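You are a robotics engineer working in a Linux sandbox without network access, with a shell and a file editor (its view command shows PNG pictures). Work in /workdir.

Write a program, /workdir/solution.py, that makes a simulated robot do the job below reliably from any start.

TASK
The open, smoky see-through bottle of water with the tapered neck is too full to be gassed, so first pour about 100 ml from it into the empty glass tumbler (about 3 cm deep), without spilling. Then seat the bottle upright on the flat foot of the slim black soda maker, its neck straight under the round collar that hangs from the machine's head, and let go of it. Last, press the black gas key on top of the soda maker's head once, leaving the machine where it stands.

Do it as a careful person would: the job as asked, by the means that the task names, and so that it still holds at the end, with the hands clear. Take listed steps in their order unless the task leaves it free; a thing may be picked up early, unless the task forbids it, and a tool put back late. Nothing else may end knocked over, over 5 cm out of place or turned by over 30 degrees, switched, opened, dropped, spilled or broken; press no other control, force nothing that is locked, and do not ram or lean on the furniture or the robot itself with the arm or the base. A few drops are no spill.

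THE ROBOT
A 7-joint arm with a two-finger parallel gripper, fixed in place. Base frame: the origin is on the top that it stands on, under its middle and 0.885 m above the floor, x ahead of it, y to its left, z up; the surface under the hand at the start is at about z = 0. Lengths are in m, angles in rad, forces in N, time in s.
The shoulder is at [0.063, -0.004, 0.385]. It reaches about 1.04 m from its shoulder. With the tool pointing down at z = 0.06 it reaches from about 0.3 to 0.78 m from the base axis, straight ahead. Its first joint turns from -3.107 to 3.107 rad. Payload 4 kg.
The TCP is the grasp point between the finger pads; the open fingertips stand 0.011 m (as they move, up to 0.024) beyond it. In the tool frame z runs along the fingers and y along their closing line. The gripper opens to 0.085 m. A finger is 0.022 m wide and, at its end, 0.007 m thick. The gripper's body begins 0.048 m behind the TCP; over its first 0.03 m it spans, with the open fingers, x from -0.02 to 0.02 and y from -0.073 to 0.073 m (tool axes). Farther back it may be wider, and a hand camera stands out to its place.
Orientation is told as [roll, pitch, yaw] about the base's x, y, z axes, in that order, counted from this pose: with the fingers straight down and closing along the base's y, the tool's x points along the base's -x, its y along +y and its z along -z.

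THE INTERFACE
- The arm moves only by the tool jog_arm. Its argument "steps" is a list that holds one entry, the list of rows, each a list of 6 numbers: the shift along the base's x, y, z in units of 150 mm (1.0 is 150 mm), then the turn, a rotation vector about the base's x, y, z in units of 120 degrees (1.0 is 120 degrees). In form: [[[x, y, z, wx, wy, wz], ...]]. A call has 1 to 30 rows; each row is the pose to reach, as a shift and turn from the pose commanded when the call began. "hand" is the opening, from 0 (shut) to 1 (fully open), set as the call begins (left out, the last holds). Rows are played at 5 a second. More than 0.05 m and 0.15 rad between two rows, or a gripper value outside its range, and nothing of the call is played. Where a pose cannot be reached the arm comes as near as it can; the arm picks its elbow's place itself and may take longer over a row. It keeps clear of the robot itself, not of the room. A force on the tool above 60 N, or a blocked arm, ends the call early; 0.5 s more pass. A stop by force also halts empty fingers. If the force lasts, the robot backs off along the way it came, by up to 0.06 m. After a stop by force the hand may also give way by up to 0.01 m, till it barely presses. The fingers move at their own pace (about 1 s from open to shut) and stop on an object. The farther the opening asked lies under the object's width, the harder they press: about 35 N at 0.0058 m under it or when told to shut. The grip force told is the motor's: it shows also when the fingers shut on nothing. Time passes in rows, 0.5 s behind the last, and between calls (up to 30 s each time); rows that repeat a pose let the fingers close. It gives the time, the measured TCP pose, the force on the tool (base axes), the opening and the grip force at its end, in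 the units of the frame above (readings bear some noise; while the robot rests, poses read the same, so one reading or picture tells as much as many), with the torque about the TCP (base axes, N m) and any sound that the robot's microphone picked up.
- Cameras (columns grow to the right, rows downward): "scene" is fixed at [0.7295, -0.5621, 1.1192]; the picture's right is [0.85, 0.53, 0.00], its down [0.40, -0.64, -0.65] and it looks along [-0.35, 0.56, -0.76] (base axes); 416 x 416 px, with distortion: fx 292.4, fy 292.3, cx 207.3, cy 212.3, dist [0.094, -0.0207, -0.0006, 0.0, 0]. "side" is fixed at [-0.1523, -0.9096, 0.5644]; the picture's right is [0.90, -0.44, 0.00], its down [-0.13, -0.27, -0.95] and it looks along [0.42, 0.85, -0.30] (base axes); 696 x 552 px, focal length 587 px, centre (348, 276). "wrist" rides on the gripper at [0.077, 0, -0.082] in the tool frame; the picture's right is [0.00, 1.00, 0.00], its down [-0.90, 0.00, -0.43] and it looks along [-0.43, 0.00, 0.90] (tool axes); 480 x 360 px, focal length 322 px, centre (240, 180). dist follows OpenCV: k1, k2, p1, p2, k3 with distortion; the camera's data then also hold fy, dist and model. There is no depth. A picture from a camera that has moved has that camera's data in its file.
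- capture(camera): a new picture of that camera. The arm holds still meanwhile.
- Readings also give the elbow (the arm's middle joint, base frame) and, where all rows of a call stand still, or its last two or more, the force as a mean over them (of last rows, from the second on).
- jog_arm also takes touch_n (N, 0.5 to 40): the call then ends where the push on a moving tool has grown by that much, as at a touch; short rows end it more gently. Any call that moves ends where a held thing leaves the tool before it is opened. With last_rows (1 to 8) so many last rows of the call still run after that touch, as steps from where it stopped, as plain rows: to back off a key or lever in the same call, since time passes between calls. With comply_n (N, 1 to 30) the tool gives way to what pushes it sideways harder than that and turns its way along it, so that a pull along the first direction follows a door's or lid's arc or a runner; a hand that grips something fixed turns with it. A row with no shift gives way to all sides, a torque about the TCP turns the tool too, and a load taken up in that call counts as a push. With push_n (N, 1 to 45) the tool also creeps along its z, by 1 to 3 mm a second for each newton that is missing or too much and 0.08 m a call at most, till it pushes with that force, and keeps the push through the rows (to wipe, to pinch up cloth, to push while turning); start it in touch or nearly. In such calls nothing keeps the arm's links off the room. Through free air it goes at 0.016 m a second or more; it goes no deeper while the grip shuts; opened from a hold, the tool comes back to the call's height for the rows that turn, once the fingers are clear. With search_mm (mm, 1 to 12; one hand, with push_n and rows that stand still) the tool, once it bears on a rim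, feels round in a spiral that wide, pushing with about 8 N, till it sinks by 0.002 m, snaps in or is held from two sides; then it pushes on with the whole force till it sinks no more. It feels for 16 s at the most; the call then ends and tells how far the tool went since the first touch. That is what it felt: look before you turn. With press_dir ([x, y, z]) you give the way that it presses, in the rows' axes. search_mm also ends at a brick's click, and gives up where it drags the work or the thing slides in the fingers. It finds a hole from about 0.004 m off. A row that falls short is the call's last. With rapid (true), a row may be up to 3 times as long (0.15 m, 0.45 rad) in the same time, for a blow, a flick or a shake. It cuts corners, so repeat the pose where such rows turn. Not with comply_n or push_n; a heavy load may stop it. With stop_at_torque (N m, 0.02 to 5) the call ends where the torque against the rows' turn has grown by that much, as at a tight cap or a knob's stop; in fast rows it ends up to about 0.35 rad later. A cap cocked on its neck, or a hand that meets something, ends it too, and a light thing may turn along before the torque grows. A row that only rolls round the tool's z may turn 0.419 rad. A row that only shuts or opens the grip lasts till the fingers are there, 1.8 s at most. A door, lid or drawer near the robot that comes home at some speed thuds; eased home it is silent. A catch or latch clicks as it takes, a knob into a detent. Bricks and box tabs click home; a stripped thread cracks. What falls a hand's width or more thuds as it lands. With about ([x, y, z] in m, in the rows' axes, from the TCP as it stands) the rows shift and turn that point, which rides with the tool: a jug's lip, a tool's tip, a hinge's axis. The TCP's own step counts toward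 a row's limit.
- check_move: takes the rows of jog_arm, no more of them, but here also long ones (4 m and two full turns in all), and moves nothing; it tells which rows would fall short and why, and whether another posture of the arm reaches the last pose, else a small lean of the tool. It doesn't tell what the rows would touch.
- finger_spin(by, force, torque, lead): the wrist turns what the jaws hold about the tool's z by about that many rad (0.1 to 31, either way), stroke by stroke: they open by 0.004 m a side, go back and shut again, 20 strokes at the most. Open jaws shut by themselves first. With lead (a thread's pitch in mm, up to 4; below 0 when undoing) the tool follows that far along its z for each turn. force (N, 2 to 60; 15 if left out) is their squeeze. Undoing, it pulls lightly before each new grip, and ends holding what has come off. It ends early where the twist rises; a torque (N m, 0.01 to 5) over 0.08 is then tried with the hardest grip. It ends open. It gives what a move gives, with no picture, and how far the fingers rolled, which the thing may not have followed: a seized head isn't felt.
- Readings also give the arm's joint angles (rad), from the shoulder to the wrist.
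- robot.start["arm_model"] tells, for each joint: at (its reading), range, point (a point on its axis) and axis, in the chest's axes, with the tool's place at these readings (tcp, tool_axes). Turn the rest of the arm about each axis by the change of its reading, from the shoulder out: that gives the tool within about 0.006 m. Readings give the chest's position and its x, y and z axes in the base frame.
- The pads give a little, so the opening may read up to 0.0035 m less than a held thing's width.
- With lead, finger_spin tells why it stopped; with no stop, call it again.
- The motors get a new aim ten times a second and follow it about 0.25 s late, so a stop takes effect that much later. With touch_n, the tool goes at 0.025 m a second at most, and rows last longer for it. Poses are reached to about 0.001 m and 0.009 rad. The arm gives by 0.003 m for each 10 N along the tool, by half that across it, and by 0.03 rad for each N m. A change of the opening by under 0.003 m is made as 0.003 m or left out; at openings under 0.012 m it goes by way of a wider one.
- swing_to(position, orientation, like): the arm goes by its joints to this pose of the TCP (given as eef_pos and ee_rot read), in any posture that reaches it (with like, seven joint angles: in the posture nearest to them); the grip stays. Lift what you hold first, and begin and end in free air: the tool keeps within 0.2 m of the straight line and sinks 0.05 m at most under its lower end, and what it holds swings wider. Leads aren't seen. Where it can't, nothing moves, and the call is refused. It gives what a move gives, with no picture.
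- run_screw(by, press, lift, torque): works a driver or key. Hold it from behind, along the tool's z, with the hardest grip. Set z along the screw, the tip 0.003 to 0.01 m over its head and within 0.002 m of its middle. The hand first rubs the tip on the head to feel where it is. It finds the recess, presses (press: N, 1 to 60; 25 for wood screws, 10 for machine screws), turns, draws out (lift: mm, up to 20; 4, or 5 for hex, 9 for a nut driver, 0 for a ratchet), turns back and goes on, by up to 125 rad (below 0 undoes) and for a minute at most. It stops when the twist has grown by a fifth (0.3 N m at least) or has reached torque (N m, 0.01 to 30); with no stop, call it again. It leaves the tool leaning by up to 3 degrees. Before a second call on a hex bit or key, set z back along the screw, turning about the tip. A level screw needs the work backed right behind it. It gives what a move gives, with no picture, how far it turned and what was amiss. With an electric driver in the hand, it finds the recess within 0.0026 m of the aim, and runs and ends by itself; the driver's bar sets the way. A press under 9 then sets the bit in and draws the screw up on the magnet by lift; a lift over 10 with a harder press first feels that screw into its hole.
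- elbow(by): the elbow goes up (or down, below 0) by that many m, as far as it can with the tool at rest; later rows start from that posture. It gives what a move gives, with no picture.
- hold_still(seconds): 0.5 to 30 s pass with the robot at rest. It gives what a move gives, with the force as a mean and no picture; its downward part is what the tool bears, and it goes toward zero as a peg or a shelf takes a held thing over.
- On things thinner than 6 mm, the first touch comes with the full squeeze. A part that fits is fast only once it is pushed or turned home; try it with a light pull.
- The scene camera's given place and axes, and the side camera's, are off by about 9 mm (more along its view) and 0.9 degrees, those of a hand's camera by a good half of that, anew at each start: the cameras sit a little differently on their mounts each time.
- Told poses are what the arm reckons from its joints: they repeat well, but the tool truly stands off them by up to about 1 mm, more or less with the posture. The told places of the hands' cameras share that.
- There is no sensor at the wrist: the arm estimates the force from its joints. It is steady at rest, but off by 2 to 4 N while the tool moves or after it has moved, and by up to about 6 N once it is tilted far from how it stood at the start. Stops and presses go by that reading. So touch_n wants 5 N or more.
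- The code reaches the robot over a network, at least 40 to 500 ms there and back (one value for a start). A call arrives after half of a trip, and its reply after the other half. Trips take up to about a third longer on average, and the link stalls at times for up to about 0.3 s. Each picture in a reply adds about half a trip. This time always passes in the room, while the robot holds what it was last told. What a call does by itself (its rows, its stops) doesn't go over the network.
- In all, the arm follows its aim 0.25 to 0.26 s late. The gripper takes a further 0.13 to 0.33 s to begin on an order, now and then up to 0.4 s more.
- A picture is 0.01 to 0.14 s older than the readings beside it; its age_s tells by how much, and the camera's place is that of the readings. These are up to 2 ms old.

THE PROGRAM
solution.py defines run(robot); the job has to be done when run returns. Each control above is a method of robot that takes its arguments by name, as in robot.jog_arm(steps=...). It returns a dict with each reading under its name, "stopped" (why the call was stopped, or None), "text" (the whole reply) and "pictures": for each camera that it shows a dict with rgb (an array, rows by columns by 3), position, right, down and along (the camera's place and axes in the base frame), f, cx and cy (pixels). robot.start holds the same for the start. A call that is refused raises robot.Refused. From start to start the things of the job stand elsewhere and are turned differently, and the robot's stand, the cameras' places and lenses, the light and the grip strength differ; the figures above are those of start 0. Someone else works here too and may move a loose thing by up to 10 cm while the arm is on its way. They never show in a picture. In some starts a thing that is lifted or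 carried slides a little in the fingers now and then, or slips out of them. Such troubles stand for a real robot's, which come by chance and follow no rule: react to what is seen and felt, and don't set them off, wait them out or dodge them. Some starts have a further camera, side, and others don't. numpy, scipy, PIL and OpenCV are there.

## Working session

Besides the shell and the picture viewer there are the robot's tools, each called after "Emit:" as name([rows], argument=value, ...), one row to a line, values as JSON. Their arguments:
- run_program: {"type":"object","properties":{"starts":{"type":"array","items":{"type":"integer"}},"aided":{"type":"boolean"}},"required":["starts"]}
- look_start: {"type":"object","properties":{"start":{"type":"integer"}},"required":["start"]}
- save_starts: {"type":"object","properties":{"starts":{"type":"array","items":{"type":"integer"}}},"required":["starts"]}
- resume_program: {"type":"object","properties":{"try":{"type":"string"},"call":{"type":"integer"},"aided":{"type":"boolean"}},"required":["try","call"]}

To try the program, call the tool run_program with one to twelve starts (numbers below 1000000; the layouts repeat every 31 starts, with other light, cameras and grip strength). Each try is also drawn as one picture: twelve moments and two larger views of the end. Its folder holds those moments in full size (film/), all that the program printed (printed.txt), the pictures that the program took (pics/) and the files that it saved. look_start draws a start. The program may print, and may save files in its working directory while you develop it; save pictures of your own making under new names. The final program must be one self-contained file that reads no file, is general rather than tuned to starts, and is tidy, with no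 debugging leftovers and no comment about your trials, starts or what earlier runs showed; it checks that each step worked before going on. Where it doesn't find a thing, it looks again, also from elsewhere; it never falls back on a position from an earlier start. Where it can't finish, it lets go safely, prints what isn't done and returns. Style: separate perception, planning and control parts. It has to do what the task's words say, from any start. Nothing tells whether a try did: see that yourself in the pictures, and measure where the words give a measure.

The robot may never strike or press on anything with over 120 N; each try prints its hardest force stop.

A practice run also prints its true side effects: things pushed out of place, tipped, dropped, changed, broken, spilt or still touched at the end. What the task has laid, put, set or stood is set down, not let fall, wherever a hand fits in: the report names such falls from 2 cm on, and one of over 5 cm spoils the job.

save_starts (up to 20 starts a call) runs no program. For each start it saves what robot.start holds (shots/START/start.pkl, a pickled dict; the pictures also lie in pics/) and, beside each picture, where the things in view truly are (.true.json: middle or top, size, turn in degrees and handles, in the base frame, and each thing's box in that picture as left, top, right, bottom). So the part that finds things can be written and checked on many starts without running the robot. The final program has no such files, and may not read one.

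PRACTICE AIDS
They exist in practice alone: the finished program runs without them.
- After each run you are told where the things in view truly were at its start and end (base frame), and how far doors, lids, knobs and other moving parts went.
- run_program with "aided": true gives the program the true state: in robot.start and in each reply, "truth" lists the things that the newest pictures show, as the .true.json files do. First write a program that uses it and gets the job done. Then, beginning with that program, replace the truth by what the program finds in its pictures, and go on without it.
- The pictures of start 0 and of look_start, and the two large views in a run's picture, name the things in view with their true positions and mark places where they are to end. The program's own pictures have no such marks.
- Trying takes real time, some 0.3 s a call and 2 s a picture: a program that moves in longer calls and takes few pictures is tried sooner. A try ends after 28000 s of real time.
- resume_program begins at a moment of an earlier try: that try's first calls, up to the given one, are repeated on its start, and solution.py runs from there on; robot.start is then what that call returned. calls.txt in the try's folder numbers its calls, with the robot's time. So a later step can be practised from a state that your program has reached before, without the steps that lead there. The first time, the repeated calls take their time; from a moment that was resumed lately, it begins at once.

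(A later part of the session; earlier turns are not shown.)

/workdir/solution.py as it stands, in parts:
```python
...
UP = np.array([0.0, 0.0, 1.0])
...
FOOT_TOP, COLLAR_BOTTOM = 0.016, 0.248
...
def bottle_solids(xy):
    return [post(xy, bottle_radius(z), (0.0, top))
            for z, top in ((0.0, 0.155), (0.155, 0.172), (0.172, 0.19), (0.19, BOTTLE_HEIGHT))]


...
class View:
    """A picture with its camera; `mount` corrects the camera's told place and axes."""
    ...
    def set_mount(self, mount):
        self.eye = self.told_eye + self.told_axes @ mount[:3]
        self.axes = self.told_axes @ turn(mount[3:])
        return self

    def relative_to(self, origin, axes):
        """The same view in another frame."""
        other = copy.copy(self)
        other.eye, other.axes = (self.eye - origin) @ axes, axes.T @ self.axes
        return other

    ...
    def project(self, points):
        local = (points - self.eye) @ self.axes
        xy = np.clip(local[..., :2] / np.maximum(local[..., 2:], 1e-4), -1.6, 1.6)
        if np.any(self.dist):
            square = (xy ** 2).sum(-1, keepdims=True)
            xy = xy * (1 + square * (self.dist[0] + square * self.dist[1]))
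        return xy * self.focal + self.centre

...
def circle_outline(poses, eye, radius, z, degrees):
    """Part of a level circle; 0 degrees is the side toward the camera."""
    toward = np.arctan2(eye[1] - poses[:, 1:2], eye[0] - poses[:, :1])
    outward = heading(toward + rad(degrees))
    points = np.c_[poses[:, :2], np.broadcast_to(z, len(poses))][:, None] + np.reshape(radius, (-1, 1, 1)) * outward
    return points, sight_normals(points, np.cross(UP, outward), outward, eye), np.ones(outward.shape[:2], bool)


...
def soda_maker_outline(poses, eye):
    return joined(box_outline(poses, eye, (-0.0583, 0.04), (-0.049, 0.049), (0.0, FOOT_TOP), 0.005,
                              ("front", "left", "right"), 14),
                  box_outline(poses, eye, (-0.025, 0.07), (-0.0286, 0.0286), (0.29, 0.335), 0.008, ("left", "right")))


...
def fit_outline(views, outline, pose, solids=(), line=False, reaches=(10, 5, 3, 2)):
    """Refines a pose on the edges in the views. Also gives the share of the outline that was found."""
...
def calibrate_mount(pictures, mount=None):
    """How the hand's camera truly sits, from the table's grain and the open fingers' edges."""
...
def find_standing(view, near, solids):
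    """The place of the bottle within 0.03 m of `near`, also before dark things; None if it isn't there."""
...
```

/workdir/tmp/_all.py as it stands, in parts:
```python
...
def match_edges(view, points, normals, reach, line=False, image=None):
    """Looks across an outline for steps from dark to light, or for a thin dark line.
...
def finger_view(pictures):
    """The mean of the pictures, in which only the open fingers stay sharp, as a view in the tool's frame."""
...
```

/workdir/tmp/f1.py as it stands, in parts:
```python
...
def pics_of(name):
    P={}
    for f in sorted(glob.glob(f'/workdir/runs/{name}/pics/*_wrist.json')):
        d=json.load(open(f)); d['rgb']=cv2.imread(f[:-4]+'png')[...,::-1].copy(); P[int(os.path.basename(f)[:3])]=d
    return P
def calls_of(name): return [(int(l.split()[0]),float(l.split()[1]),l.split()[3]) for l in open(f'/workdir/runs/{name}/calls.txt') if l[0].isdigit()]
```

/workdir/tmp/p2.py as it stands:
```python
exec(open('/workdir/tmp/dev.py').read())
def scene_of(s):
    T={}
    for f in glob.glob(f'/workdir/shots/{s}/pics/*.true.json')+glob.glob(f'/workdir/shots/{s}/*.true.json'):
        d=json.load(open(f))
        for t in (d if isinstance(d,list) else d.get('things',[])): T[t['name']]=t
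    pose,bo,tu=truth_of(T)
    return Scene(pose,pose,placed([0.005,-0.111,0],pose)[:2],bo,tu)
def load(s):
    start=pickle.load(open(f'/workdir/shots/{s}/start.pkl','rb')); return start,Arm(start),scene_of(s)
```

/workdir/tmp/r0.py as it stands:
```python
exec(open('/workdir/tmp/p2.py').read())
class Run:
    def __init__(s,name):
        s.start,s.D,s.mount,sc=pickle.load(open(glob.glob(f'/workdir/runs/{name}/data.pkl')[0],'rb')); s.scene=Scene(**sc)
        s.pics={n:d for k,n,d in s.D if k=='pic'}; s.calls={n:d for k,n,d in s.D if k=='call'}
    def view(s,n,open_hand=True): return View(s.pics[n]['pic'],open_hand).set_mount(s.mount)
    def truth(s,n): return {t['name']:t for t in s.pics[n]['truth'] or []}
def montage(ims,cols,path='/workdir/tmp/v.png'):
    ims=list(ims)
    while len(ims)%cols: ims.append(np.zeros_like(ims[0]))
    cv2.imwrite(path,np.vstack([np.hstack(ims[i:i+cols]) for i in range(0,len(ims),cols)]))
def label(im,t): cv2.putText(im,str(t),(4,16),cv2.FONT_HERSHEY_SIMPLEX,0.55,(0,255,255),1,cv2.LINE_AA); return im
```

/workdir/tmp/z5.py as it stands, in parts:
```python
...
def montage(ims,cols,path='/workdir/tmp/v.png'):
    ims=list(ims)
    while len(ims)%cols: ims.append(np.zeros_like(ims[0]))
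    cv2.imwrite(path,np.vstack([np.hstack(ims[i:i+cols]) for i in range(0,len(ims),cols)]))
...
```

```bash
cd /workdir && cat tmp/f1.py; sed -n 68,135p solution.py; sed -n 420,495p solution.py; grep -n "^def \|^class \|    def " solution.py | sed -n 1,200p
```

```text
"""plain runs: last seated view + tumbler after the pour, with measured water height"""
exec(open('/workdir/tmp/r0.py').read())
import os,re
def pics_of(name):
    P={}
    for f in sorted(glob.glob(f'/workdir/runs/{name}/pics/*_wrist.json')):
        d=json.load(open(f)); d['rgb']=cv2.imread(f[:-4]+'png')[...,::-1].copy(); P[int(os.path.basename(f)[:3])]=d
    return P
def calls_of(name): return [(int(l.split()[0]),float(l.split()[1]),l.split()[3]) for l in open(f'/workdir/runs/{name}/calls.txt') if l[0].isdigit()]
# ---------------------------------------------------------------------------
# Shapes
# ---------------------------------------------------------------------------

BOTTLE_HEIGHT, SHOULDER_HEIGHT = 0.222, 0.14
BODY_RADIUS, NECK_RADIUS, BOTTLE_WALL = 0.038, 0.0168, 0.002
BOTTLE_PROFILE = np.array([(0.0, BODY_RADIUS), (SHOULDER_HEIGHT, BODY_RADIUS), (0.19, NECK_RADIUS),
                           (BOTTLE_HEIGHT, NECK_RADIUS)])
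TUMBLER_RADIUS, RIM_RADIUS, TUMBLER_HEIGHT = 0.04, 0.0386, 0.092
CANISTER_RADIUS, CANISTER_HEIGHT = 0.048, 0.22

# The soda maker's frame: origin on the table under the collar, x into the machine.
FOOT_TOP, COLLAR_BOTTOM = 0.016, 0.248
KEY_TOP = np.array([0.025, 0.0, 0.345])


def bottle_radius(z):
    return np.interp(z, *BOTTLE_PROFILE.T)


def bottle_slope(z):
    return (bottle_radius(z + 1e-4) - bottle_radius(z - 1e-4)) / 2e-4


def block(x, y, z, pose=(0.0, 0.0, 0.0)):
    """A box by its spans in a thing's frame, as (x, y, yaw, half x, half y, rounding, bottom, top)."""
    middle = placed([np.mean(x), np.mean(y), 0.0], pose)
    return (*middle[:2], pose[2], np.ptp(x) / 2, np.ptp(y) / 2, 0.0, *z)


def post(xy, radius, z):
    """An upright cylinder, in the same form as a block."""
    return (xy[0], xy[1], 0.0, 0.0, 0.0, radius, *z)


def soda_maker_solids(pose):
    return [block((-0.06, 0.15), (-0.049, 0.049), (0.0, FOOT_TOP), pose),
            block((0.055, 0.15), (-0.058, 0.05), (0.0, 0.335), pose),
            block((0.095, 0.135), (-0.04, 0.04), (0.335, 0.38), pose),
            block((-0.03, 0.1), (-0.03, 0.03), (0.29, 0.335), pose),
            post(pose, 0.028, (COLLAR_BOTTOM, 0.29))]


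def appliance_solids(pose):
    """The ice maker with its lid's tab, the coffee machine, and the socket block with its leads.

    They make up one drinks station, whose frame is that of the soda maker's bay.
    """
    return [block((-0.12, 0.14), (0.072, 0.472), (0.0, 0.42), pose),
            block((-0.025, 0.045), (0.05, 0.072), (0.4, 0.415), pose),
            block((-0.355, -0.09), (0.47, 0.665), (0.0, 0.36), pose),
            block((-0.388, -0.336), (0.22, 0.425), (0.0, 0.122), pose),
            block((-0.336, -0.1), (0.34, 0.47), (0.0, 0.11), pose)]


def unfit_ground(pose):
    """Where the bottle must not come to stand: beyond the table's edges and on the station's cable."""
    spans = [((-3.0, 3.0), (-3.0, -0.2)), ((-3.0, 3.0), (0.55, 3.0)), ((-3.0, -1.13), (-3.0, 3.0)),
             ((0.33, 3.0), (-3.0, 3.0)), ((-0.45, -0.38), (0.32, 0.44)), ((-0.48, -0.44), (0.44, 0.55))]
    return [block(x, y, (-1.0, 0.05), pose) for x, y in spans]


def bottle_solids(xy):
    return [post(xy, bottle_radius(z), (0.0, top))
            for z, top in ((0.0, 0.155), (0.155, 0.172), (0.172, 0.19), (0.19, BOTTLE_HEIGHT))]


@dataclass
# The hand camera's mount.

FINGER_EDGES = [((-0.006, 0.0427, 0.0105), (0.004, 0.0427, 0.0105), (0, -1, 0)),
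                ((-0.011, 0.0427, -0.018), (-0.011, 0.0427, 0.002), (0, -1, 0)),
                ((0.0095, 0.0435, 0.0075), (0.0095, 0.0475, 0.0075), (1, 0, 1))]


def finger_view(pictures):
    """The mean of the pictures, in which only the open fingers stay sharp, as a view in the tool's frame."""
    axes = turn([0.0, -CAMERA_DIP, 0.0]) @ turn([0.0, 0.0, np.pi / 2])
    view = View(dict(pictures[0], rgb=np.mean([picture["rgb"] for picture in pictures], 0),
                     position=CAMERA_PLACE, right=axes[:, 0], down=axes[:, 1], along=axes[:, 2]))
    view.grey = np.maximum(view.rgb[..., 0] - view.rgb[..., 2], 0) + 20
    points, normals = [], []
    for mirror in ([1, 1, 1], [1, -1, 1]):
        for a, b, outward in np.array(FINGER_EDGES) * mirror:
            points.append(np.linspace(a, b, 6))
            normals.append(sight_normals(points[-1], b - a, outward, view.eye))
    return view, np.vstack(points), np.vstack(normals)


def table_picture(view, grid):
    """The table's grain as seen from straight above, and where the view shows it."""
    uv = view.project(grid)
    wooden = (view.rgb[..., 0] - view.rgb[..., 2] > 0.4 * view.grey) & (view.grey > 60)
    shown = view.shows(grid) & (sample(np.float32(wooden), uv) > 0.5) & (np.linalg.norm(grid - view.eye, axis=2) < 1)
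    light = sample(np.log(view.grey), uv)
    grain = np.clip(128 + 600 * (blur(light, 0.8) - blur(light, 6)), 0, 255)
    return np.uint8(grain), cv2.erode(np.uint8(shown), np.ones((15, 15)))


def table_tracks(views, gate, levels, step=0.002):
    """Pixels that show the same spot of the table in two views."""
    grid = table_grid(step)
    pictures, tracks = [table_picture(view, grid) for view in views], []
    flow = dict(winSize=(21, 21), maxLevel=levels)
    for (one, (a, shown_a)), (other, (b, shown_b)) in itertools.combinations(zip(views, pictures), 2):
        both = shown_a & shown_b
        spots = cv2.goodFeaturesToTrack(a, 40, 0.08, 10, mask=both, blockSize=9) if both.sum() > 500 else None
        if spots is None:
            continue
        there, found, _ = cv2.calcOpticalFlowPyrLK(a, b, spots, None, **flow)
        back, found_back, _ = cv2.calcOpticalFlowPyrLK(b, a, there, None, **flow)
        good = ((found & found_back > 0) & (np.linalg.norm(back - spots, axis=2) < 0.3)
                & (np.linalg.norm(there - spots, axis=2) < gate))[:, 0]
        if good.sum() > 3:
            places = [grid[0, 0] + step * np.c_[uv[good, 0], np.zeros(good.sum())] for uv in (spots, there)]
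            tracks.append((one, one.project(places[0]), other, other.project(places[1])))
    return tracks


def calibrate_mount(pictures, mount=None):
    """How the hand's camera truly sits, from the table's grain and the open fingers' edges."""
    views = [View(picture) for picture in pictures]
    fingers, points, normals = finger_view(pictures)
    spread = np.repeat([0.005, 0.008], 3)

    def misses(guess):
        for view in views + [fingers]:
            view.set_mount(guess)
        gaps = [(one.on_plane(a) - other.on_plane(b))[:, :2].ravel() / 0.0008 for one, a, other, b in tracks]
        edges = ((fingers.project(points) - found) * across).sum(1) * (contrast > 0.15) / (0.25 * reach)
        return np.concatenate(gaps + [edges, guess / spread])

    stages = [(14, 2, 40), (4, 1, 10), (2, 0, 3)] if mount is None else [(3, 0, 5), (2, 0, 3)]
    mount = np.zeros(6) if mount is None else mount
    for gate, levels, reach in stages:
        for view in views + [fingers]:
            view.set_mount(mount)
        tracks = table_tracks(views, gate, levels)
        found, across, contrast = match_edges(fingers, points, normals, reach)
        for loss in ("soft_l1", "cauchy"):
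            mount = least_squares(misses, mount, loss=loss, x_scale=spread).x
    return mount


25:class Trouble(Exception):
29:def unit(v):
33:def wrap(angle):
37:def turn(rotvec):
41:def rotvec_of(matrix):
45:def heading(azimuth):
50:def on_table(xy, z=0.0):
54:def placed(points, pose):
59:def tool_axes(azimuth, pitch, roll=0.0):
84:def bottle_radius(z):
88:def bottle_slope(z):
92:def block(x, y, z, pose=(0.0, 0.0, 0.0)):
98:def post(xy, radius, z):
103:def soda_maker_solids(pose):
111:def appliance_solids(pose):
123:def unfit_ground(pose):
130:def bottle_solids(xy):
136:class Scene:
144:    def solids(self, *names):
151:    def ground(self, xy):
155:    def solids_but(self, *names):
174:def hand_balls(opening):
196:def sample(image, uv):
204:def blur(image, sigma):
208:class View:
211:    def __init__(self, picture, open_hand=True):
228:    def set_mount(self, mount):
233:    def relative_to(self, origin, axes):
239:    def log_colours(self, sigma):
244:    def project(self, points):
252:    def project_edge(self, points, normals):
257:    def on_plane(self, uv, z=0.0):
262:    def shows(self, points, solids=()):
271:def table_grid(step, z=0.0):
277:def match_edges(view, points, normals, reach, line=False, image=None):
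304:def sight_normals(points, tangents, outward, eye):
309:def circle_outline(poses, eye, radius, z, degrees):
317:def side_outline(poses, eye, z, radius, slope):
327:def box_outline(poses, eye, x, y, z, rounding, sides, count=10):
347:def joined(*outlines):
351:def bottle_outline(poses, eye):
360:def tumbler_outline(poses, eye):
368:def canister_outline(poses, eye):
374:def soda_maker_outline(poses, eye):
380:def outline_scores(views, outline, poses, width, solids=()):
395:def fit_outline(views, outline, pose, solids=(), line=False, reaches=(10, 5, 3, 2)):
400:    def misses(guess):
427:def finger_view(pictures):
441:def table_picture(view, grid):
451:def table_tracks(views, gate, levels, step=0.002):
471:def calibrate_mount(pictures, mount=None):
477:    def misses(guess):
513:def colour_steps(view, uv, way, sigma):
519:def mean_shown(view, values, points, used):
524:def cue_scores(view, outline, weights, sigma):
534:def glass_scores(view, outline, sigma):
544:def shore_scores(view, places, levels, sigma, sides):
551:def best_guess(scores, guesses, step, sigmas):
562:def standing_outlines(places, eye):
564:    def flanks(low, high, inset):
579:def find_standing(view, near, solids):
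581:    def scores(places, sigma):
594:def glass_outline(eyes):
607:def find_held(view, height, level):
612:    def scores(shifts, sigma):
628:def water_level(sightings, sides=(NEAR, FAR)):
640:def behind_bottle(eye, points, base, axes):
646:def rim_contrasts(view, place, half_width):
657:def rim_missing(view, place, solids, base, axes):
667:def rim_shows(view, place, base, axes):
692:def darkness_maps(views, z, step):
699:def station_outline(poses, eye):
706:def station_candidates(views, step=0.01):
728:def find_station(views):
730:    def scores(poses, width):
740:def search_near(views, outline, pose, solids, distance):
748:def open_places(grid, solids, radius):
754:def best_places(places, scores, least, count=3):
763:def bottle_candidates(views, solids, step=0.006):
774:def tumbler_candidates(views, solids, step=0.002):
799:class Arm:
802:    def __init__(self, start):
812:    def forward(self, q):
825:    def follow(self, q, position, axes, rounds=3):
837:    def solve(self, position, axes, rng, tries):
848:    def room(self, q):
854:def distance_to(solids, points):
870:class Space:
884:    def gaps(self, q):
903:    def clearance(self, q):
906:    def track(self, q, position, axes, least=0.008):
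925:def joint_line(a, b, step=0.04):
929:def line_check(space, start, goal):
937:    def free(a, b):
944:def joint_route(space, start, goal, rng):
948:    def grow(tree, toward, reach):
957:    def branch(tree):
985:def swing_stops(arm, route):
987:    def pieces(a, b):
997:def way_up(space, q, height):
1007:def camera_poses(target, azimuths, dips, distances):
1014:def route_to_any(space, start, position, axes, rng, cost=0.0, margin=0.03):
1048:class Grip:
1054:    def poses(self, places):
1058:    def approach(self, places, distances):
1064:    def frame(self, tcp, tool):
1069:    def place(self, tcp, tool):
1073:    def shifted(self, shift):
1076:    def space(self, arm, scene, *served):
1090:def at_height(places, z):
1095:class Starts:
1104:class Goals:
1115:    def rated(self, rng):
1123:    def follow(self, q, which):
1128:class Carry:
1136:    def span(self):
1140:def grasp_starts(arm, scene, grip, q, rng, azimuth=None):
1157:def plan_carry(space, starts, goals, rng, samples=900):
1185:def way_out(space, q, grip, place):
1201:def standing_room(scene, points):
1207:def detours(scene, places, step=0.01):
1220:def stretches(places):
1229:def standing_goals(arm, scene, places, costs, rng):
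1235:def retreat_goals(arm, scene, stops, rng):
1242:def staging_goals(arm, scene, goals, rng, count=500):
1256:def water_volume(level):
1261:def kept_volume(tilt):
1269:def tilt_keeping(volume):
1273:def pour_poses(grip, places, tumbler, tilts):
1286:def pour_goals(arm, scene, rng):
1300:def seat_places(maker, azimuth, runs):
1307:def seat_goals(arm, scene, rng):
1319:def key_poses(maker, heights):
1329:class Driver:
1332:    def __init__(self, robot):
1337:    def q(self):
1341:    def tcp(self):
1345:    def axes(self):
1349:    def opening(self):
1352:    def _call(self, control, **arguments):
1360:    def swing(self, route):
1374:    def play(self, position, axes, **options):
1379:    def glide(self, position, axes, speed=0.12, spin=0.45, **options):
1395:    def set_opening(self, width):
1398:    def wait(self, seconds):
1401:    def picture(self, camera="wrist"):
1416:class Looker:
1419:    def __init__(self, driver, rng):
1425:    def view(self):
1429:    def calibrate(self):
1432:    def survey(self):
1451:    def look_at(self, name, outline, pose, height, azimuths, dips, distances, doubtful=()):
1466:    def find_all(self):
1481:    def _search(self, name, candidates, close_view, locate):
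1507:    def find_bottle(self):
1508:        def close_view(place):
1513:    def find_tumbler(self):
1514:        def close_view(place):
1523:    def locate_bottle(self, view):
1536:    def locate_tumbler(self, view):
1545:    def check_tumbler(self, view, bottle_base, bottle_axes):
1552:    def maker_in_place(self, view):
1559:    def find_maker(self):
1583:    def forget_water(self):
1586:    def held_view(self):
1589:    def held_shift(self, grip):
1596:    def confirm_tumbler(self, grip):
1602:    def held_level(self, grip):
1619:class Setback(Trouble):
1623:class Handler:
1626:    def __init__(self, robot):
1637:    def scene(self):
1641:    def place(self):
1645:    def azimuth(self):
1649:    def tilted(self):
1653:    def holding(self):
1656:    def standing_place(self, azimuth):
1659:    def rise(self, height=OVER_BOTTLE):
1668:    def look_ahead(self):
1682:    def come_before(self, posture):
1699:    def plan(self, goals):
1701:        def carry_from(azimuth):
1710:    def face_bottle(self, carry):
1718:    def line_up(self, make_goals, longest=np.inf):
1743:    def move(self, position, axes, **options):
1751:    def check_grip(self, most):
1764:    def move_checked(self, places, most, **options):
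1773:    def grasp(self, grip, azimuth):
1788:    def carry(self, carry, most=0.018):
1794:    def lower(self):
1806:    def set_down(self):
1821:    def open_hand(self):
1825:    def stand_clear(self):
1847:class Job(Handler):
1850:    def __init__(self, robot):
1854:    def attempt(self, step, tries):
1865:    def find(self):
1868:    def tilt(self, place, end, **options):
1873:    def creep_to(self, place, tilt):
1880:    def check_aim(self):
```

View /workdir/runs/035_start708838/film.png

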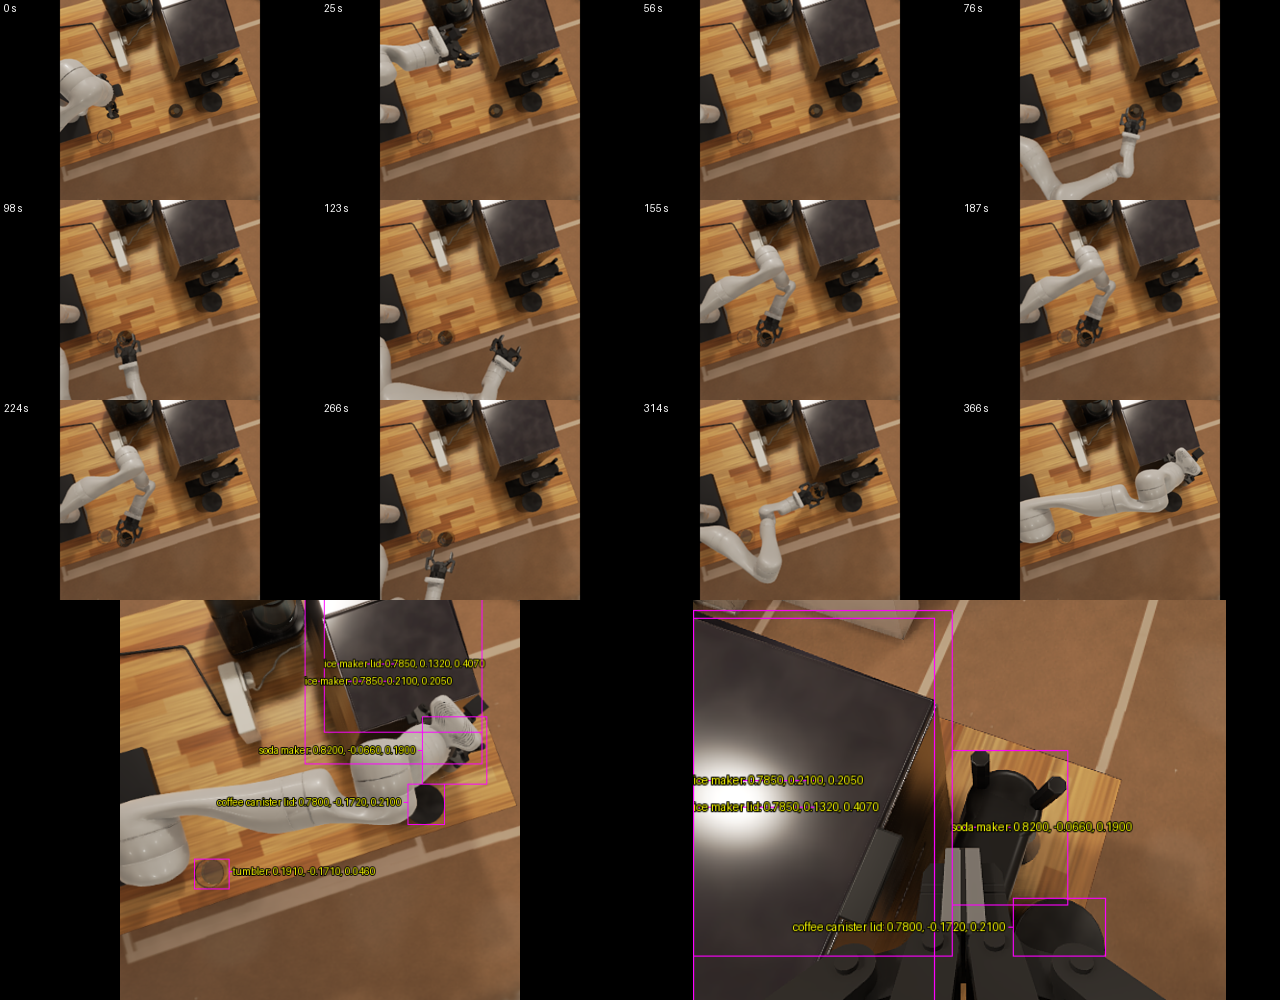

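```bash
cd /workdir && sed -n 1925,2016p solution.py; sed -n 1416,1466p solution.py; sed -n 1552,1582p solution.py; tail -32 runs/035_start708838/calls.txt | cut -c1-160
cat > tmp/f7.py <<'EOF'
exec(open('/workdir/tmp/f1.py').read())
ims=[]
for arg in sys.argv[1:]:
    name,xy=arg.split(':'); pose=np.array(eval(xy)); pose[2]=np.radians(pose[2]); seat=pose[:2]; P=pics_of(name); C=calls_of(name); caps=[n for n,t,k in C if k=='capture']; ids=[n for n in P if n][:len(caps)]
    mount=calibrate_mount([P[n] for n in ids[:6]]); print(name,np.round(mount*1000,1))
    for n in ids[-2:]:
        v=View(P[n]).set_mount(mount); p=find_standing(v.relative_to(FOOT_TOP*UP,np.eye(3)),seat,[])
        m,share=fit_outline([v],soda_maker_outline,pose,bottle_solids(seat))
        print(' ',n,'bottle',np.round((p-seat)*1000,1),'maker',np.round((m-pose)*1000,1),share)
        k=2; im=cv2.resize(np.clip(255*(P[n]['rgb']/255.)**0.55,0,255).astype(np.uint8)[...,::-1],None,fx=k,fy=k,interpolation=cv2.INTER_CUBIC)
        def dots(pts,col):
            for q in v.project(pts): cv2.circle(im,tuple(np.int32(np.rint((q+0.5)*k-0.5))),1,col,-1)
        dots(soda_maker_outline(pose[None],v.eye)[0][0],(0,255,0))
        for c,col in ((seat,(0,255,0)),(p,(0,0,255))):
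            dots(circle_outline(c[None],v.eye,0.038,FOOT_TOP,np.arange(-90,91,10))[0][0],col)
            dots(circle_outline(c[None],v.eye,0.038,FOOT_TOP+0.14,np.arange(-100,101,10))[0][0],col)
        ims.append(label(im[:,200:760].copy(),f'{name} {n}'))
montage(ims,2)
EOF
python tmp/f7.py 035_start708838:.775,-.062,0 035_start219175:.775,.038,0
```

```text
        for attempt in itertools.count():
            if self.rest is not None and water_volume(self.looker.level) < self.rest + POUR_SHORT_ML:
                return
            if attempt == 12:
                raise Trouble("too little water came out")
            carry = self.line_up(pour_goals, longest=0.1)
            if self.rest is None:
                self.rest = water_volume(self.looker.level) - POUR_ML
            with contextlib.suppress(Setback):
                self.carry(carry, 0.008 if attempt < 3 else 0.02)
                self.pour_portions(carry.places[-1])
            self.set_down()
            self.facing = self.look_ahead()

    def slide_in(self, azimuth, runs):
        """Brings the bottle over the foot by stages; backs out with it if that fails before it is well on."""
        maker = self.scene.maker
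        try:
            for place in seat_places(maker, azimuth, runs):
                self.move_checked(place[None], 0.028, speed=0.025, touch_n=12.0)
        except Setback:
            run = (on_table(maker) - self.place[:3]) @ heading(maker[2])
            if self.holding and run > 0.02:
                self.move(*self.grip.poses(seat_places(maker, azimuth, np.linspace(run, SEAT_RUN, 5))), speed=0.04)
            raise

    def seat(self):
        scene, looker = self.scene, self.looker
        self.rise()
        looker.find_maker()
        for attempt in itertools.count():
            if np.linalg.norm(scene.bottle - scene.maker[:2]) < SEAT_TOLERANCE:
                return
            if attempt == 10:
                raise Trouble("the bottle did not come to stand under the collar")
            if scene.ground(scene.bottle) and not self.facing:
                self.come_before(self.left_from)
                continue
            with contextlib.suppress(Setback):
                if scene.ground(scene.bottle):
                    self.driver.set_opening(RELEASE_OPENING)
                    self.grasp(SEATING_GRIP, self.azimuth)
                    self.slide_in(self.azimuth, [SEAT_SHORT])
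                else:
                    carry = self.line_up(seat_goals)
                    self.carry(carry)
                    self.slide_in(carry.places[-1, 3], [SEAT_RUN, 0.08, 0.05, 0.025, SEAT_SHORT])
            self.set_down()
            self.facing = self.look_ahead()
            if scene.ground(scene.bottle) and not (self.facing and looker.maker_in_place(looker.view())):
                self.rise()
                looker.find_maker()

    def press_down(self):
        """Presses with the shut fingertips where the key should be, till it clicks. Tells whether it did."""
        driver = self.driver
        self.rise(KEY_TOP[2] + 0.08)
        driver.set_opening(0.0)
        position, axes, cost = key_poses(self.scene.maker, [0.05, 0.01, -0.015, -0.024])
        route, k = route_to_any(Space(self.arm, self.scene.solids_but(), 0.0), driver.q, position[:, 0], axes[:, 0],
                                self.rng, cost, margin=0.02)
        driver.swing(route)
        driver.glide(position[k, 1], axes[k, 1], speed=0.05)
        clicks = driver.clicks
        for deeper, force in ((2, 26.0), (3, 12.0)):
            if driver.clicks == clicks:
                driver.glide(position[k, deeper], axes[k, deeper], speed=0.012, touch_n=force)
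        driver.glide(position[k, 0], axes[k, 0], speed=0.06)
        self.rise(KEY_TOP[2] + 0.18)
        return driver.clicks > clicks

    def press_key(self):
        if self.press_down():
            return
        before = self.scene.maker
        self.open_hand()
        self.looker.find_maker()
        if np.linalg.norm(self.scene.maker[:2] - before[:2]) < 0.005 or not self.press_down():
            raise Trouble("the key was not heard to click")


def run(robot):
    job = Job(robot)
    steps = [("finding the things", job.find, 1), ("pouring the water", job.pour, 2),
             ("seating the bottle", job.seat, 2), ("pressing the gas key", job.press_key, 1)]
    for done, (_, step, tries) in enumerate(steps):
        try:
            job.attempt(step, tries)
        except Exception as trouble:
            job.stand_clear()
            print(f"Not done: {', '.join(name for name, _, _ in steps[done:])} ({trouble}).")
            return
class Looker:
    """Moves the open hand's camera about and keeps the scene up to date."""

    def __init__(self, driver, rng):
        self.driver, self.rng, self.scene = driver, rng, Scene()
        self.pictures, self.mount, self.rounds = [], None, 0
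        self.overview, self.sightings, self.level = [], [], None
        self.tumbler_doubted, self.false_alarms = False, 0

    def view(self):
        self.pictures.append(self.driver.picture())
        return View(self.pictures[-1]).set_mount(self.mount)

    def calibrate(self):
        self.mount = calibrate_mount(self.pictures[:12], self.mount)

    def survey(self):
        """Takes a new round of views from high over everything."""
        driver, pictures = self.driver, []
        space = Space(driver.arm, UNSEEN_SOLIDS if self.scene.station is None else self.scene.solids_but())
        for azimuth, pitch, roll in rad(SURVEYS[self.rounds % len(SURVEYS)]):
            out = np.array([0.0, 0.04, 0.08, 0.12])
            position = [0.06, 0.0, 0.56] + (0.66 - 0.27 * pitch + out)[:, None] * heading(azimuth)
            try:
                route, _ = route_to_any(space, driver.q, position, tool_axes(azimuth + 0 * out, pitch, roll),
                                        self.rng, 5 * out)
            except Trouble:
                continue
            driver.swing(route)
            pictures.append(driver.picture())
        self.rounds += 1
        self.pictures += pictures
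        self.calibrate()
        self.overview = [View(picture).set_mount(self.mount) for picture in pictures]

    def look_at(self, name, outline, pose, height, azimuths, dips, distances, doubtful=()):
        """A view of a thing's supposed pose, from where little of its outline is hidden."""
        driver = self.driver
        position, axes = camera_poses(on_table(pose, height), azimuths, rad(dips), distances)
        others, hidden = self.scene.solids_but(name) + STAND_SOLIDS + BASE_COLUMN, []
        for eye in position + axes @ CAMERA_PLACE:
            points = outline(pose[None], eye)[0][0]
            sight = eye + np.linspace(0.0, 0.98, 25)[:, None, None] * (points - eye)
            hidden.append((distance_to(others, sight) < 0.003).any(0).mean())
        space = Space(driver.arm, self.scene.solids_but() + list(doubtful))
        route, _ = route_to_any(space, driver.q, position, axes, self.rng,
                                5 * np.array(hidden) + self.rng.normal(0, 0.1, len(hidden)))
        driver.swing(route)
        return self.view()

    def find_all(self):
    def maker_in_place(self, view):
        """Whether the soda maker's foot, with the bottle on it, shows where it was."""
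        scene = self.scene
        maker, share = fit_outline([view], soda_maker_outline, scene.maker, scene.solids_but("maker"),
                                   reaches=(6, 3, 2))
        return share > 0.5 and np.linalg.norm(maker[:2] - scene.maker[:2]) < 0.004

    def find_maker(self):
        """Refines the poses of the soda maker and the canister beside it in close views."""
        scene, views = self.scene, []
        for dips in ((40, 46, 52), (58, 64, 70), (35, 45, 55, 65)):
            try:
                views.append(self.look_at("maker", soda_maker_outline, scene.maker, 0.13,
                                          scene.maker[2] + rad(np.arange(0, 26, 5)), dips, (0.38, 0.44, 0.5)))
            except Trouble:
                continue
            maker, share = fit_outline(views, soda_maker_outline, scene.maker, scene.solids_but("maker"))
            if share < 0.55:
                maker, share = search_near(views, soda_maker_outline, scene.maker, scene.solids_but("maker"), 0.1)
            if share >= 0.55:
                break
        else:
            raise Trouble("the soda maker was not found from close by")
        scene.maker = maker
        for distance in (0.007, 0.11):
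            canister, share = search_near(views, canister_outline, scene.canister, scene.solids_but("canister"),
                                          distance)
            if share > 0.5:
                scene.canister = canister
                return

130 294.1 s capture
131 297.6 s jog_arm
132 297.9 s capture
133 301.7 s jog_arm
134 302.0 s capture
135 306.0 s jog_arm
136 306.2 s capture
137 310.2 s jog_arm
138 310.4 s capture
139 313.7 s jog_arm
140 313.9 s capture
141 318.6 s jog_arm
142 318.9 s capture
143 323.9 s jog_arm
144 324.1 s capture
145 328.5 s jog_arm
146 328.7 s capture
147 332.9 s jog_arm
148 333.2 s capture
149 337.4 s jog_arm
150 338.7 s jog_arm
151 342.4 s jog_arm
152 343.7 s jog_arm
153 344.0 s capture
154 344.8 s capture
155 349.2 s jog_arm
156 351.3 s jog_arm
157 354.6 s swing_to
158 356.7 s jog_arm
159 360.9 s jog_arm
160 363.2 s jog_arm
161 365.6 s jog_arm
035_start708838 [-0.5  0.5  0.3  3.8 -6.1 -1.7]
  185 bottle [-5.5  9.3] maker [-1.9  5.2  3.9] 0.9210526315789473
  186 bottle [-5.7  9.4] maker [-2.   5.2  5.4] 0.9210526315789473
035_start219175 [ 4.4  3.8 -3.9 10.2 -4.3  3.8]
  175 bottle [3.4 1.1] maker [1.4 0.2 3.1] 1.0
  176 bottle [1.8 1.2] maker [1.4 0.2 3.9] 1.0
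```

View /workdir/tmp/v.png

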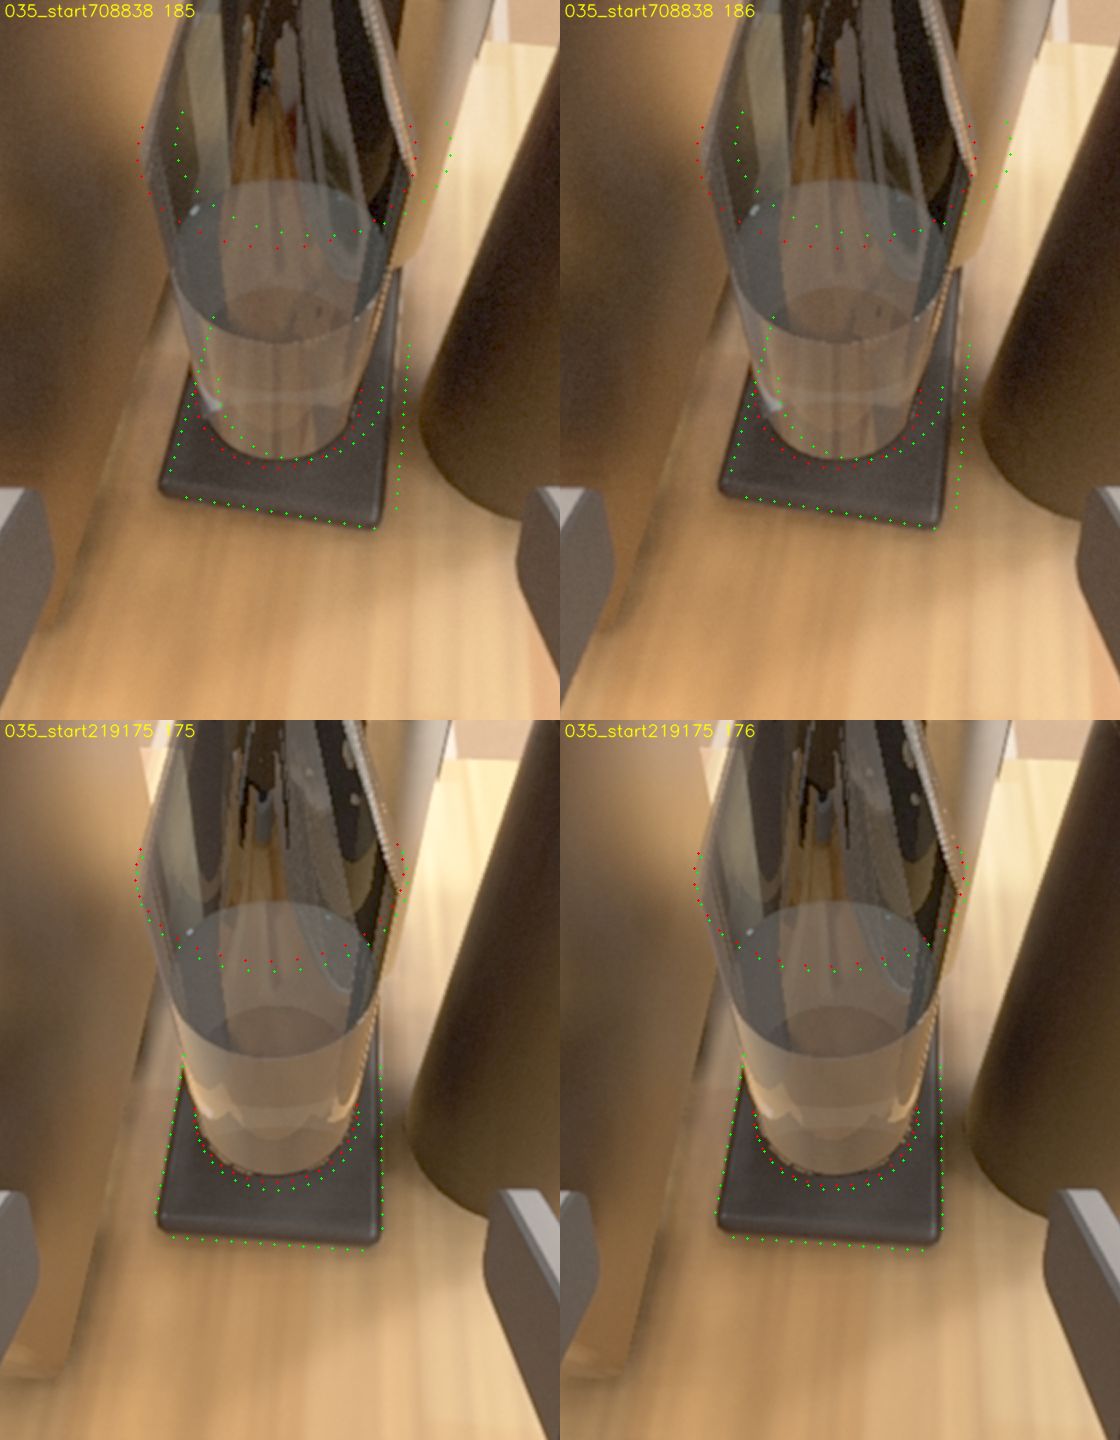

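```bash
cd /workdir && cp solution.py tmp/final_035.py && cmp solution.py tmp/final_033.py && printf 'def run(robot):\n    robot.capture(camera="wrist")\n' > solution.py; sed -n 1466,1481p tmp/final_035.py; grep -n "SEAT_TOLERANCE\|SEAT_SHORT" tmp/final_035.py | head -3; sed -i 's/mount=calibrate_mount(\[P\[n\] for n in ids\[:6\]\]); print/mount=calibrate_mount([P[n] for n in ids[:6]]); mount=calibrate_mount([P[n] for n in ids[:8]],mount); print/' tmp/f7.py; cat tmp/r0.py | head -8; head -30 runs/035_start708838/calls.txt
```

```text
    def find_all(self):
        views = []
        for _ in SURVEYS:
            self.survey()
            views += self.overview
            pose = find_station(views)
            if pose is not None:
                break
        else:
            raise Trouble("the soda maker was not found")
        self.scene = Scene(pose, pose, placed(CANISTER_BAY, pose)[:2])
        for find in (self.find_bottle, self.find_tumbler):
            self.overview = views
            find()

    def _search(self, name, candidates, close_view, locate):
1843:SEAT_SHORT = 0.0015  # the held bottle hangs with its base so far ahead
1844:SEAT_TOLERANCE = 0.0055
1956:            if np.linalg.norm(scene.bottle - scene.maker[:2]) < SEAT_TOLERANCE:
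exec(open('/workdir/tmp/p2.py').read())
class Run:
    def __init__(s,name):
        s.start,s.D,s.mount,sc=pickle.load(open(glob.glob(f'/workdir/runs/{name}/data.pkl')[0],'rb')); s.scene=Scene(**sc)
        s.pics={n:d for k,n,d in s.D if k=='pic'}; s.calls={n:d for k,n,d in s.D if k=='call'}
    def view(s,n,open_hand=True): return View(s.pics[n]['pic'],open_hand).set_mount(s.mount)
    def truth(s,n): return {t['name']:t for t in s.pics[n]['truth'] or []}
def montage(ims,cols,path='/workdir/tmp/v.png'):
1 4.7 s swing_to
2 9.6 s swing_to
3 9.9 s capture
4 13.9 s swing_to
5 14.2 s capture
6 17.0 s swing_to
7 17.3 s capture
8 20.6 s swing_to
9 20.8 s capture
10 24.8 s swing_to
11 25.1 s capture
12 29.3 s swing_to
13 29.5 s capture
14 41.5 s swing_to
15 44.4 s swing_to
16 44.7 s capture
17 50.1 s swing_to
18 50.4 s capture
19 55.7 s swing_to
20 57.9 s swing_to
21 62.2 s swing_to
22 63.6 s swing_to
23 63.9 s capture
24 66.6 s jog_arm
25 66.9 s capture
26 69.0 s jog_arm
27 69.3 s capture
28 73.0 s jog_arm
29 75.8 s jog_arm
30 77.0 s jog_arm
```

Emit:
resume_program(try="035_start708838", call=154)

```text
start 708838: the program ran to its end; ended at 345 s after 1 calls; force stops 0; side effects: none; picture: runs/036_start708838/film.png
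truly, at the start (base frame, m): soda bottle middle [0.602, -0.158, 0.111], turned 33.0 degrees; tumbler middle [0.191, -0.171, 0.046], turned -128.0 degrees; soda maker stand top [0.775, -0.062, 0.016], turned -90.0 degrees; soda maker gas key middle [0.8, -0.062, 0.34], slid to -0.0 (shut 0.0, open 0.004)
truly, at the end (base frame, m): soda bottle middle [0.772, -0.058, 0.127], turned 2.0 degrees; tumbler middle [0.191, -0.171, 0.046], turned -128.0 degrees; soda maker gas key middle [0.8, -0.062, 0.34], slid to -0.0 (shut 0.0, open 0.004); soda maker bottle collar middle [0.775, -0.062, 0.269], slid to 0.0 (shut 0.0, open 0.03); coffee canister lid middle [0.78, -0.172, 0.21], turned 90.0 degrees; coffee canister middle [0.78, -0.172, 0.1], turned 90.0 degrees; soda maker middle [0.82, -0.066, 0.19], turned -90.0 degrees; ice maker middle [0.785, 0.21, 0.205], turned 0.0 degrees; ice maker lid middle [0.785, 0.132, 0.407], turned to -0.0 degrees (shut 0.0, open 100.0); ice maker plug middle [0.447, 0.31, 0.09], turned 90.0 degrees
truly, parts that move: soda maker gas key slides from 0 (shut) to 4 (open) mm: -0 at the start, -0 to -0 on the way, -0 at the end; ice maker lid turns from 0 (shut) to 100 (open) degrees: -0 at the start, -0 to -0 on the way, -0 at the end; soda maker bottle collar slides from 0 (shut) to 30 (open) mm: 0 at the start, 0 to 0 on the way, 0 at the end
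```

```bash
cd /workdir && cp tmp/final_035.py solution.py && md5sum solution.py
```

```text
a21d285385cfb1c33e5006846076c556  solution.py
```

```bash
cd /workdir && grep -n "calibrate()" solution.py; sed -n 1481,1551p solution.py; sed -n 208,300p solution.py; sed -n 1865,1868p solution.py; python tmp/f7.py 035_start708838:.775,-.062,0
```

```text
1448:        self.calibrate()
    def _search(self, name, candidates, close_view, locate):
        """Looks closely at the likely places of a loose thing; first where it stood last, then all over."""
        last = getattr(self.scene, name)
        for attempt in range(4):
            if attempt == 0 and last is not None:
                places = [last]
            else:
                if attempt:
                    self.survey()
                places = candidates(self.overview, self.scene.solids_but(name) + unfit_ground(self.scene.station))
            for place in places:
                for _ in range(2):
                    setattr(self.scene, name, place)
                    try:
                        view = close_view(place)
                    except Trouble:
                        break
                    if locate(view):
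                        return
                    seen = candidates([view], self.scene.solids_but(name) + unfit_ground(self.scene.station))
                    if not seen:
                        break
                    place = seen[0]
            setattr(self.scene, name, last)
        raise Trouble(f"the {name} was not found standing on the table")

    def find_bottle(self):
        def close_view(place):
            return self.look_at("bottle", bottle_outline, place, 0.11, ALL_ROUND, (42, 52), (0.33, 0.38),
                                [post(place, 0.12, (0.0, 0.2))])
        self._search("bottle", bottle_candidates, close_view, self.locate_bottle)

    def find_tumbler(self):
        def close_view(place):
            return self.look_at("tumbler", tumbler_outline, place, 0.08, ALL_ROUND, (55, 68), (0.3, 0.36),
                                [post(self.scene.bottle, 0.1, (0.0, 0.2))])
        before = self.scene.tumbler
        self._search("tumbler", tumbler_candidates, close_view, self.locate_tumbler)
        if before is not None:
            self.false_alarms = self.false_alarms + 1 if np.linalg.norm(self.scene.tumbler - before) < 0.006 else 0
        self.tumbler_doubted = False

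    def locate_bottle(self, view):
        """Refines the bottle's place in a close view. Tells whether it is there."""
        scene = self.scene
        view = view.relative_to(scene.ground(scene.bottle) * UP, np.eye(3))
        place = find_standing(view, scene.bottle, scene.solids_but("bottle", "tumbler", "maker"))
        if place is None:
            return False
        sightings = self.sightings[-2:] + [(view, place)]
        level = water_level(sightings) or self.level
        if level is not None:
            scene.bottle, self.sightings, self.level = place, sightings, level
        return level is not None

    def locate_tumbler(self, view):
        """Refines the tumbler's place in a close view. Tells whether it is there."""
        place, share = fit_outline([view], tumbler_outline, self.scene.tumbler, self.scene.solids_but("tumbler"),
                                   line=True)
        if share < 0.55:
            return False
        self.scene.tumbler = place
        return True

    def check_tumbler(self, view, bottle_base, bottle_axes):
        """Notes a doubt if the view should show the tumbler beside the bottle, but doesn't."""
        near = np.linalg.norm(view.eye[:2] - self.scene.tumbler) < 0.35
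        if near and self.false_alarms < 2:
            self.tumbler_doubted |= rim_missing(view, self.scene.tumbler, self.scene.solids_but("tumbler", "bottle"),
                                                bottle_base, bottle_axes)

class View:
    """A picture with its camera; `mount` corrects the camera's told place and axes."""

    def __init__(self, picture, open_hand=True):
        self.rgb = blur(picture["rgb"], 0.6)
        self.grey = self.rgb.mean(2) + 8.0
        self.told_eye = np.array(picture["position"], float)
        self.told_axes = turn(rotvec_of(np.column_stack([picture[k] for k in ("right", "down", "along")])))
        self.focal = np.array([picture["f"], picture.get("fy", picture["f"])])
        self.centre = np.array([picture["cx"], picture["cy"]]) - 0.5
        self.dist = picture.get("dist", np.zeros(5))
        self.clear = np.zeros(self.grey.shape, np.float32)
        self.clear[3:-3, 3:-3] = 1
        if open_hand:
            height, width = self.grey.shape
            self.clear[int(0.6 * height):, :int(0.32 * width)] = 0
            self.clear[int(0.6 * height):, int(0.68 * width):] = 0
        self.logs = {}
        self.set_mount(np.zeros(6))

    def set_mount(self, mount):
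        self.eye = self.told_eye + self.told_axes @ mount[:3]
        self.axes = self.told_axes @ turn(mount[3:])
        return self

    def relative_to(self, origin, axes):
        """The same view in another frame."""
        other = copy.copy(self)
        other.eye, other.axes = (self.eye - origin) @ axes, axes.T @ self.axes
        return other

    def log_colours(self, sigma):
        if sigma not in self.logs:
            self.logs[sigma] = cv2.split(np.log(blur(self.rgb, sigma) + 8.0))
        return self.logs[sigma]

    def project(self, points):
        local = (points - self.eye) @ self.axes
        xy = np.clip(local[..., :2] / np.maximum(local[..., 2:], 1e-4), -1.6, 1.6)
        if np.any(self.dist):
            square = (xy ** 2).sum(-1, keepdims=True)
            xy = xy * (1 + square * (self.dist[0] + square * self.dist[1]))
        return xy * self.focal + self.centre

    def project_edge(self, points, normals):
        """The pixels of an outline's points, and the way across the outline at each."""
        uv = self.project(points)
        return uv, unit(self.project(points + 1e-4 * normals) - uv)

    def on_plane(self, uv, z=0.0):
        """Where pixels of a camera without distortion lie on a level plane."""
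        rays = np.c_[(uv - self.centre) / self.focal, np.ones(len(uv))] @ self.axes.T
        return self.eye + rays * (z - self.eye[2]) / rays[:, 2:]

    def shows(self, points, solids=()):
        """Which points lie in the picture, behind neither the fingers nor one of the solids."""
        shown = (sample(self.clear, self.project(points)) > 0.99) & ((points - self.eye) @ self.axes[:, 2] > 0.02)
        if len(solids) and shown.any():
            share = np.linspace(0.02, 0.98, 50)[:, None, None]
            shown[shown] = (distance_to(solids, self.eye + share * (points[shown] - self.eye)) > 0.003).all(0)
        return shown


def table_grid(step, z=0.0):
    """Points of a level plane over all that the arm can reach, rows along y."""
    x, y = np.meshgrid(np.arange(-0.7, 1.25, step), np.arange(-1.15, 1.15, step))
    return np.dstack([x, y, np.full(x.shape, z)])


def match_edges(view, points, normals, reach, line=False, image=None):
    """Looks across an outline for steps from dark to light, or for a thin dark line.

    Gives the pixel found for each point, the outline's normal there and the contrast.
    """
    uv, across = view.project_edge(points, normals)
    along = across[:, ::-1] * [1, -1]
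    steps = np.arange(-reach - 2, reach + 2.1, 0.5)
    spots = uv[:, None] + steps[:, None] * across[:, None]
    image = view.grey if image is None else image
    profile = sum(sample(image, spots + side * along[:, None]) for side in (-1, 0, 1)) / 3
    if line:
        response = np.minimum(profile[:, :-8], profile[:, 8:]) - profile[:, 4:-4]
        response = ndimage.gaussian_filter1d(response, 1.0, axis=1)
    else:
        response = profile[:, 6:-2] - profile[:, 2:-6]
    steps, rows = steps[4:-4], np.arange(len(uv))
    best = np.clip((response * np.exp(-0.5 * (steps / reach) ** 2)).argmax(1), 1, len(steps) - 2)
    before, peak, after = (response[rows, best + k] for k in (-1, 0, 1))
    shift = steps[best] + 0.5 * np.clip(0.5 * (before - after) / np.minimum(before - 2 * peak + after, -1e-6), -1, 1)
    contrast = np.where(peak >= 0.9 * np.maximum(before, after), peak / profile[rows, best + 4], 0.0)
    return uv + shift[:, None] * across, across, contrast


    def find(self):
        self.looker.find_all()

    def tilt(self, place, end, **options):
035_start708838 [-0.2  0.6  1.4  1.7 -6.5 -2.6]
  185 bottle [-5.7  8.7] maker [-2.3  4.8  2.3] 0.918918918918919
  186 bottle [-6.   8.7] maker [-2.4  4.8  3.1] 0.8648648648648649
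```

```bash
cd /workdir && cat > tmp/f8.py <<'EOF'
"""finger edges under the calibrated mount"""
exec(open('/workdir/tmp/f1.py').read())
ims=[]
for name in sys.argv[1:]:
    P=pics_of(name); ids=[n for n in P if n]
    m6=calibrate_mount([P[n] for n in ids[:6]]); m8=calibrate_mount([P[n] for n in ids[:8]],m6)
    fingers,points,normals=finger_view([P[n] for n in ids[:8]])
    k=2; im=cv2.resize(np.clip(255*(fingers.rgb/255.)**0.7,0,255).astype(np.uint8)[...,::-1],None,fx=k,fy=k,interpolation=cv2.INTER_CUBIC)
    for m,col in ((np.zeros(6),(255,0,0)),(m6,(0,0,255)),(m8,(0,255,0))):
        fingers.set_mount(m)
        for q in fingers.project(points): cv2.circle(im,tuple(np.int32(np.rint((q+0.5)*k-0.5))),2,col,-1)
    found,across,contrast=match_edges(fingers,points,normals,3)
    print(name,np.round(m6*1000,1),np.round(m8*1000,1),np.round(contrast,2))
    ims.append(label(im[400:].copy(),name))
montage(ims,1)
EOF
python tmp/f8.py 035_start708838 035_start219175 035_start944262
```

```text
035_start708838 [-0.5  0.5  0.3  3.8 -6.1 -1.7] [-0.2  0.6  1.4  1.7 -6.5 -2.6] [0.37 0.36 0.36 0.36 0.35 0.37 0.38 0.38 0.42 0.39 0.4  0.44 0.46 0.43 0.35 0.31 0.32 0.32 0.42 0.42 0.47 0.46 0.46 0.46 0.52 0.51 0.52 0.56 0.5  0.46 0.45 0.41 0.36 0.31 0.3  0.34]
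035_start219175 [ 4.4  3.8 -3.9 10.2 -4.3  3.8] [ 4.3  3.5 -3.9  8.  -2.7  4.1] [0.38 0.36 0.38 0.37 0.38 0.38 0.46 0.45 0.41 0.4  0.4  0.4  0.41 0.43 0.41 0.4  0.4  0.39 0.58 0.58 0.56 0.56 0.54 0.54 0.61 0.59 0.57 0.62 0.62 0.62 0.54 0.55 0.52 0.52 0.52 0.52]
035_start944262 [ 0.1 -1.8 -3.7  2.   2.8 -6. ] [-0.7 -1.5 -2.1  0.6  3.  -6.2] [0.   0.   0.   0.   0.   0.   0.   0.   0.   0.   0.   0.   0.47 0.43 0.41 0.41 0.41 0.34 0.33 0.33 0.31 0.32 0.34 0.34 0.35 0.38 0.42 0.36 0.35 0.33 0.42 0.42 0.36 0.32 0.32 0.32]
```

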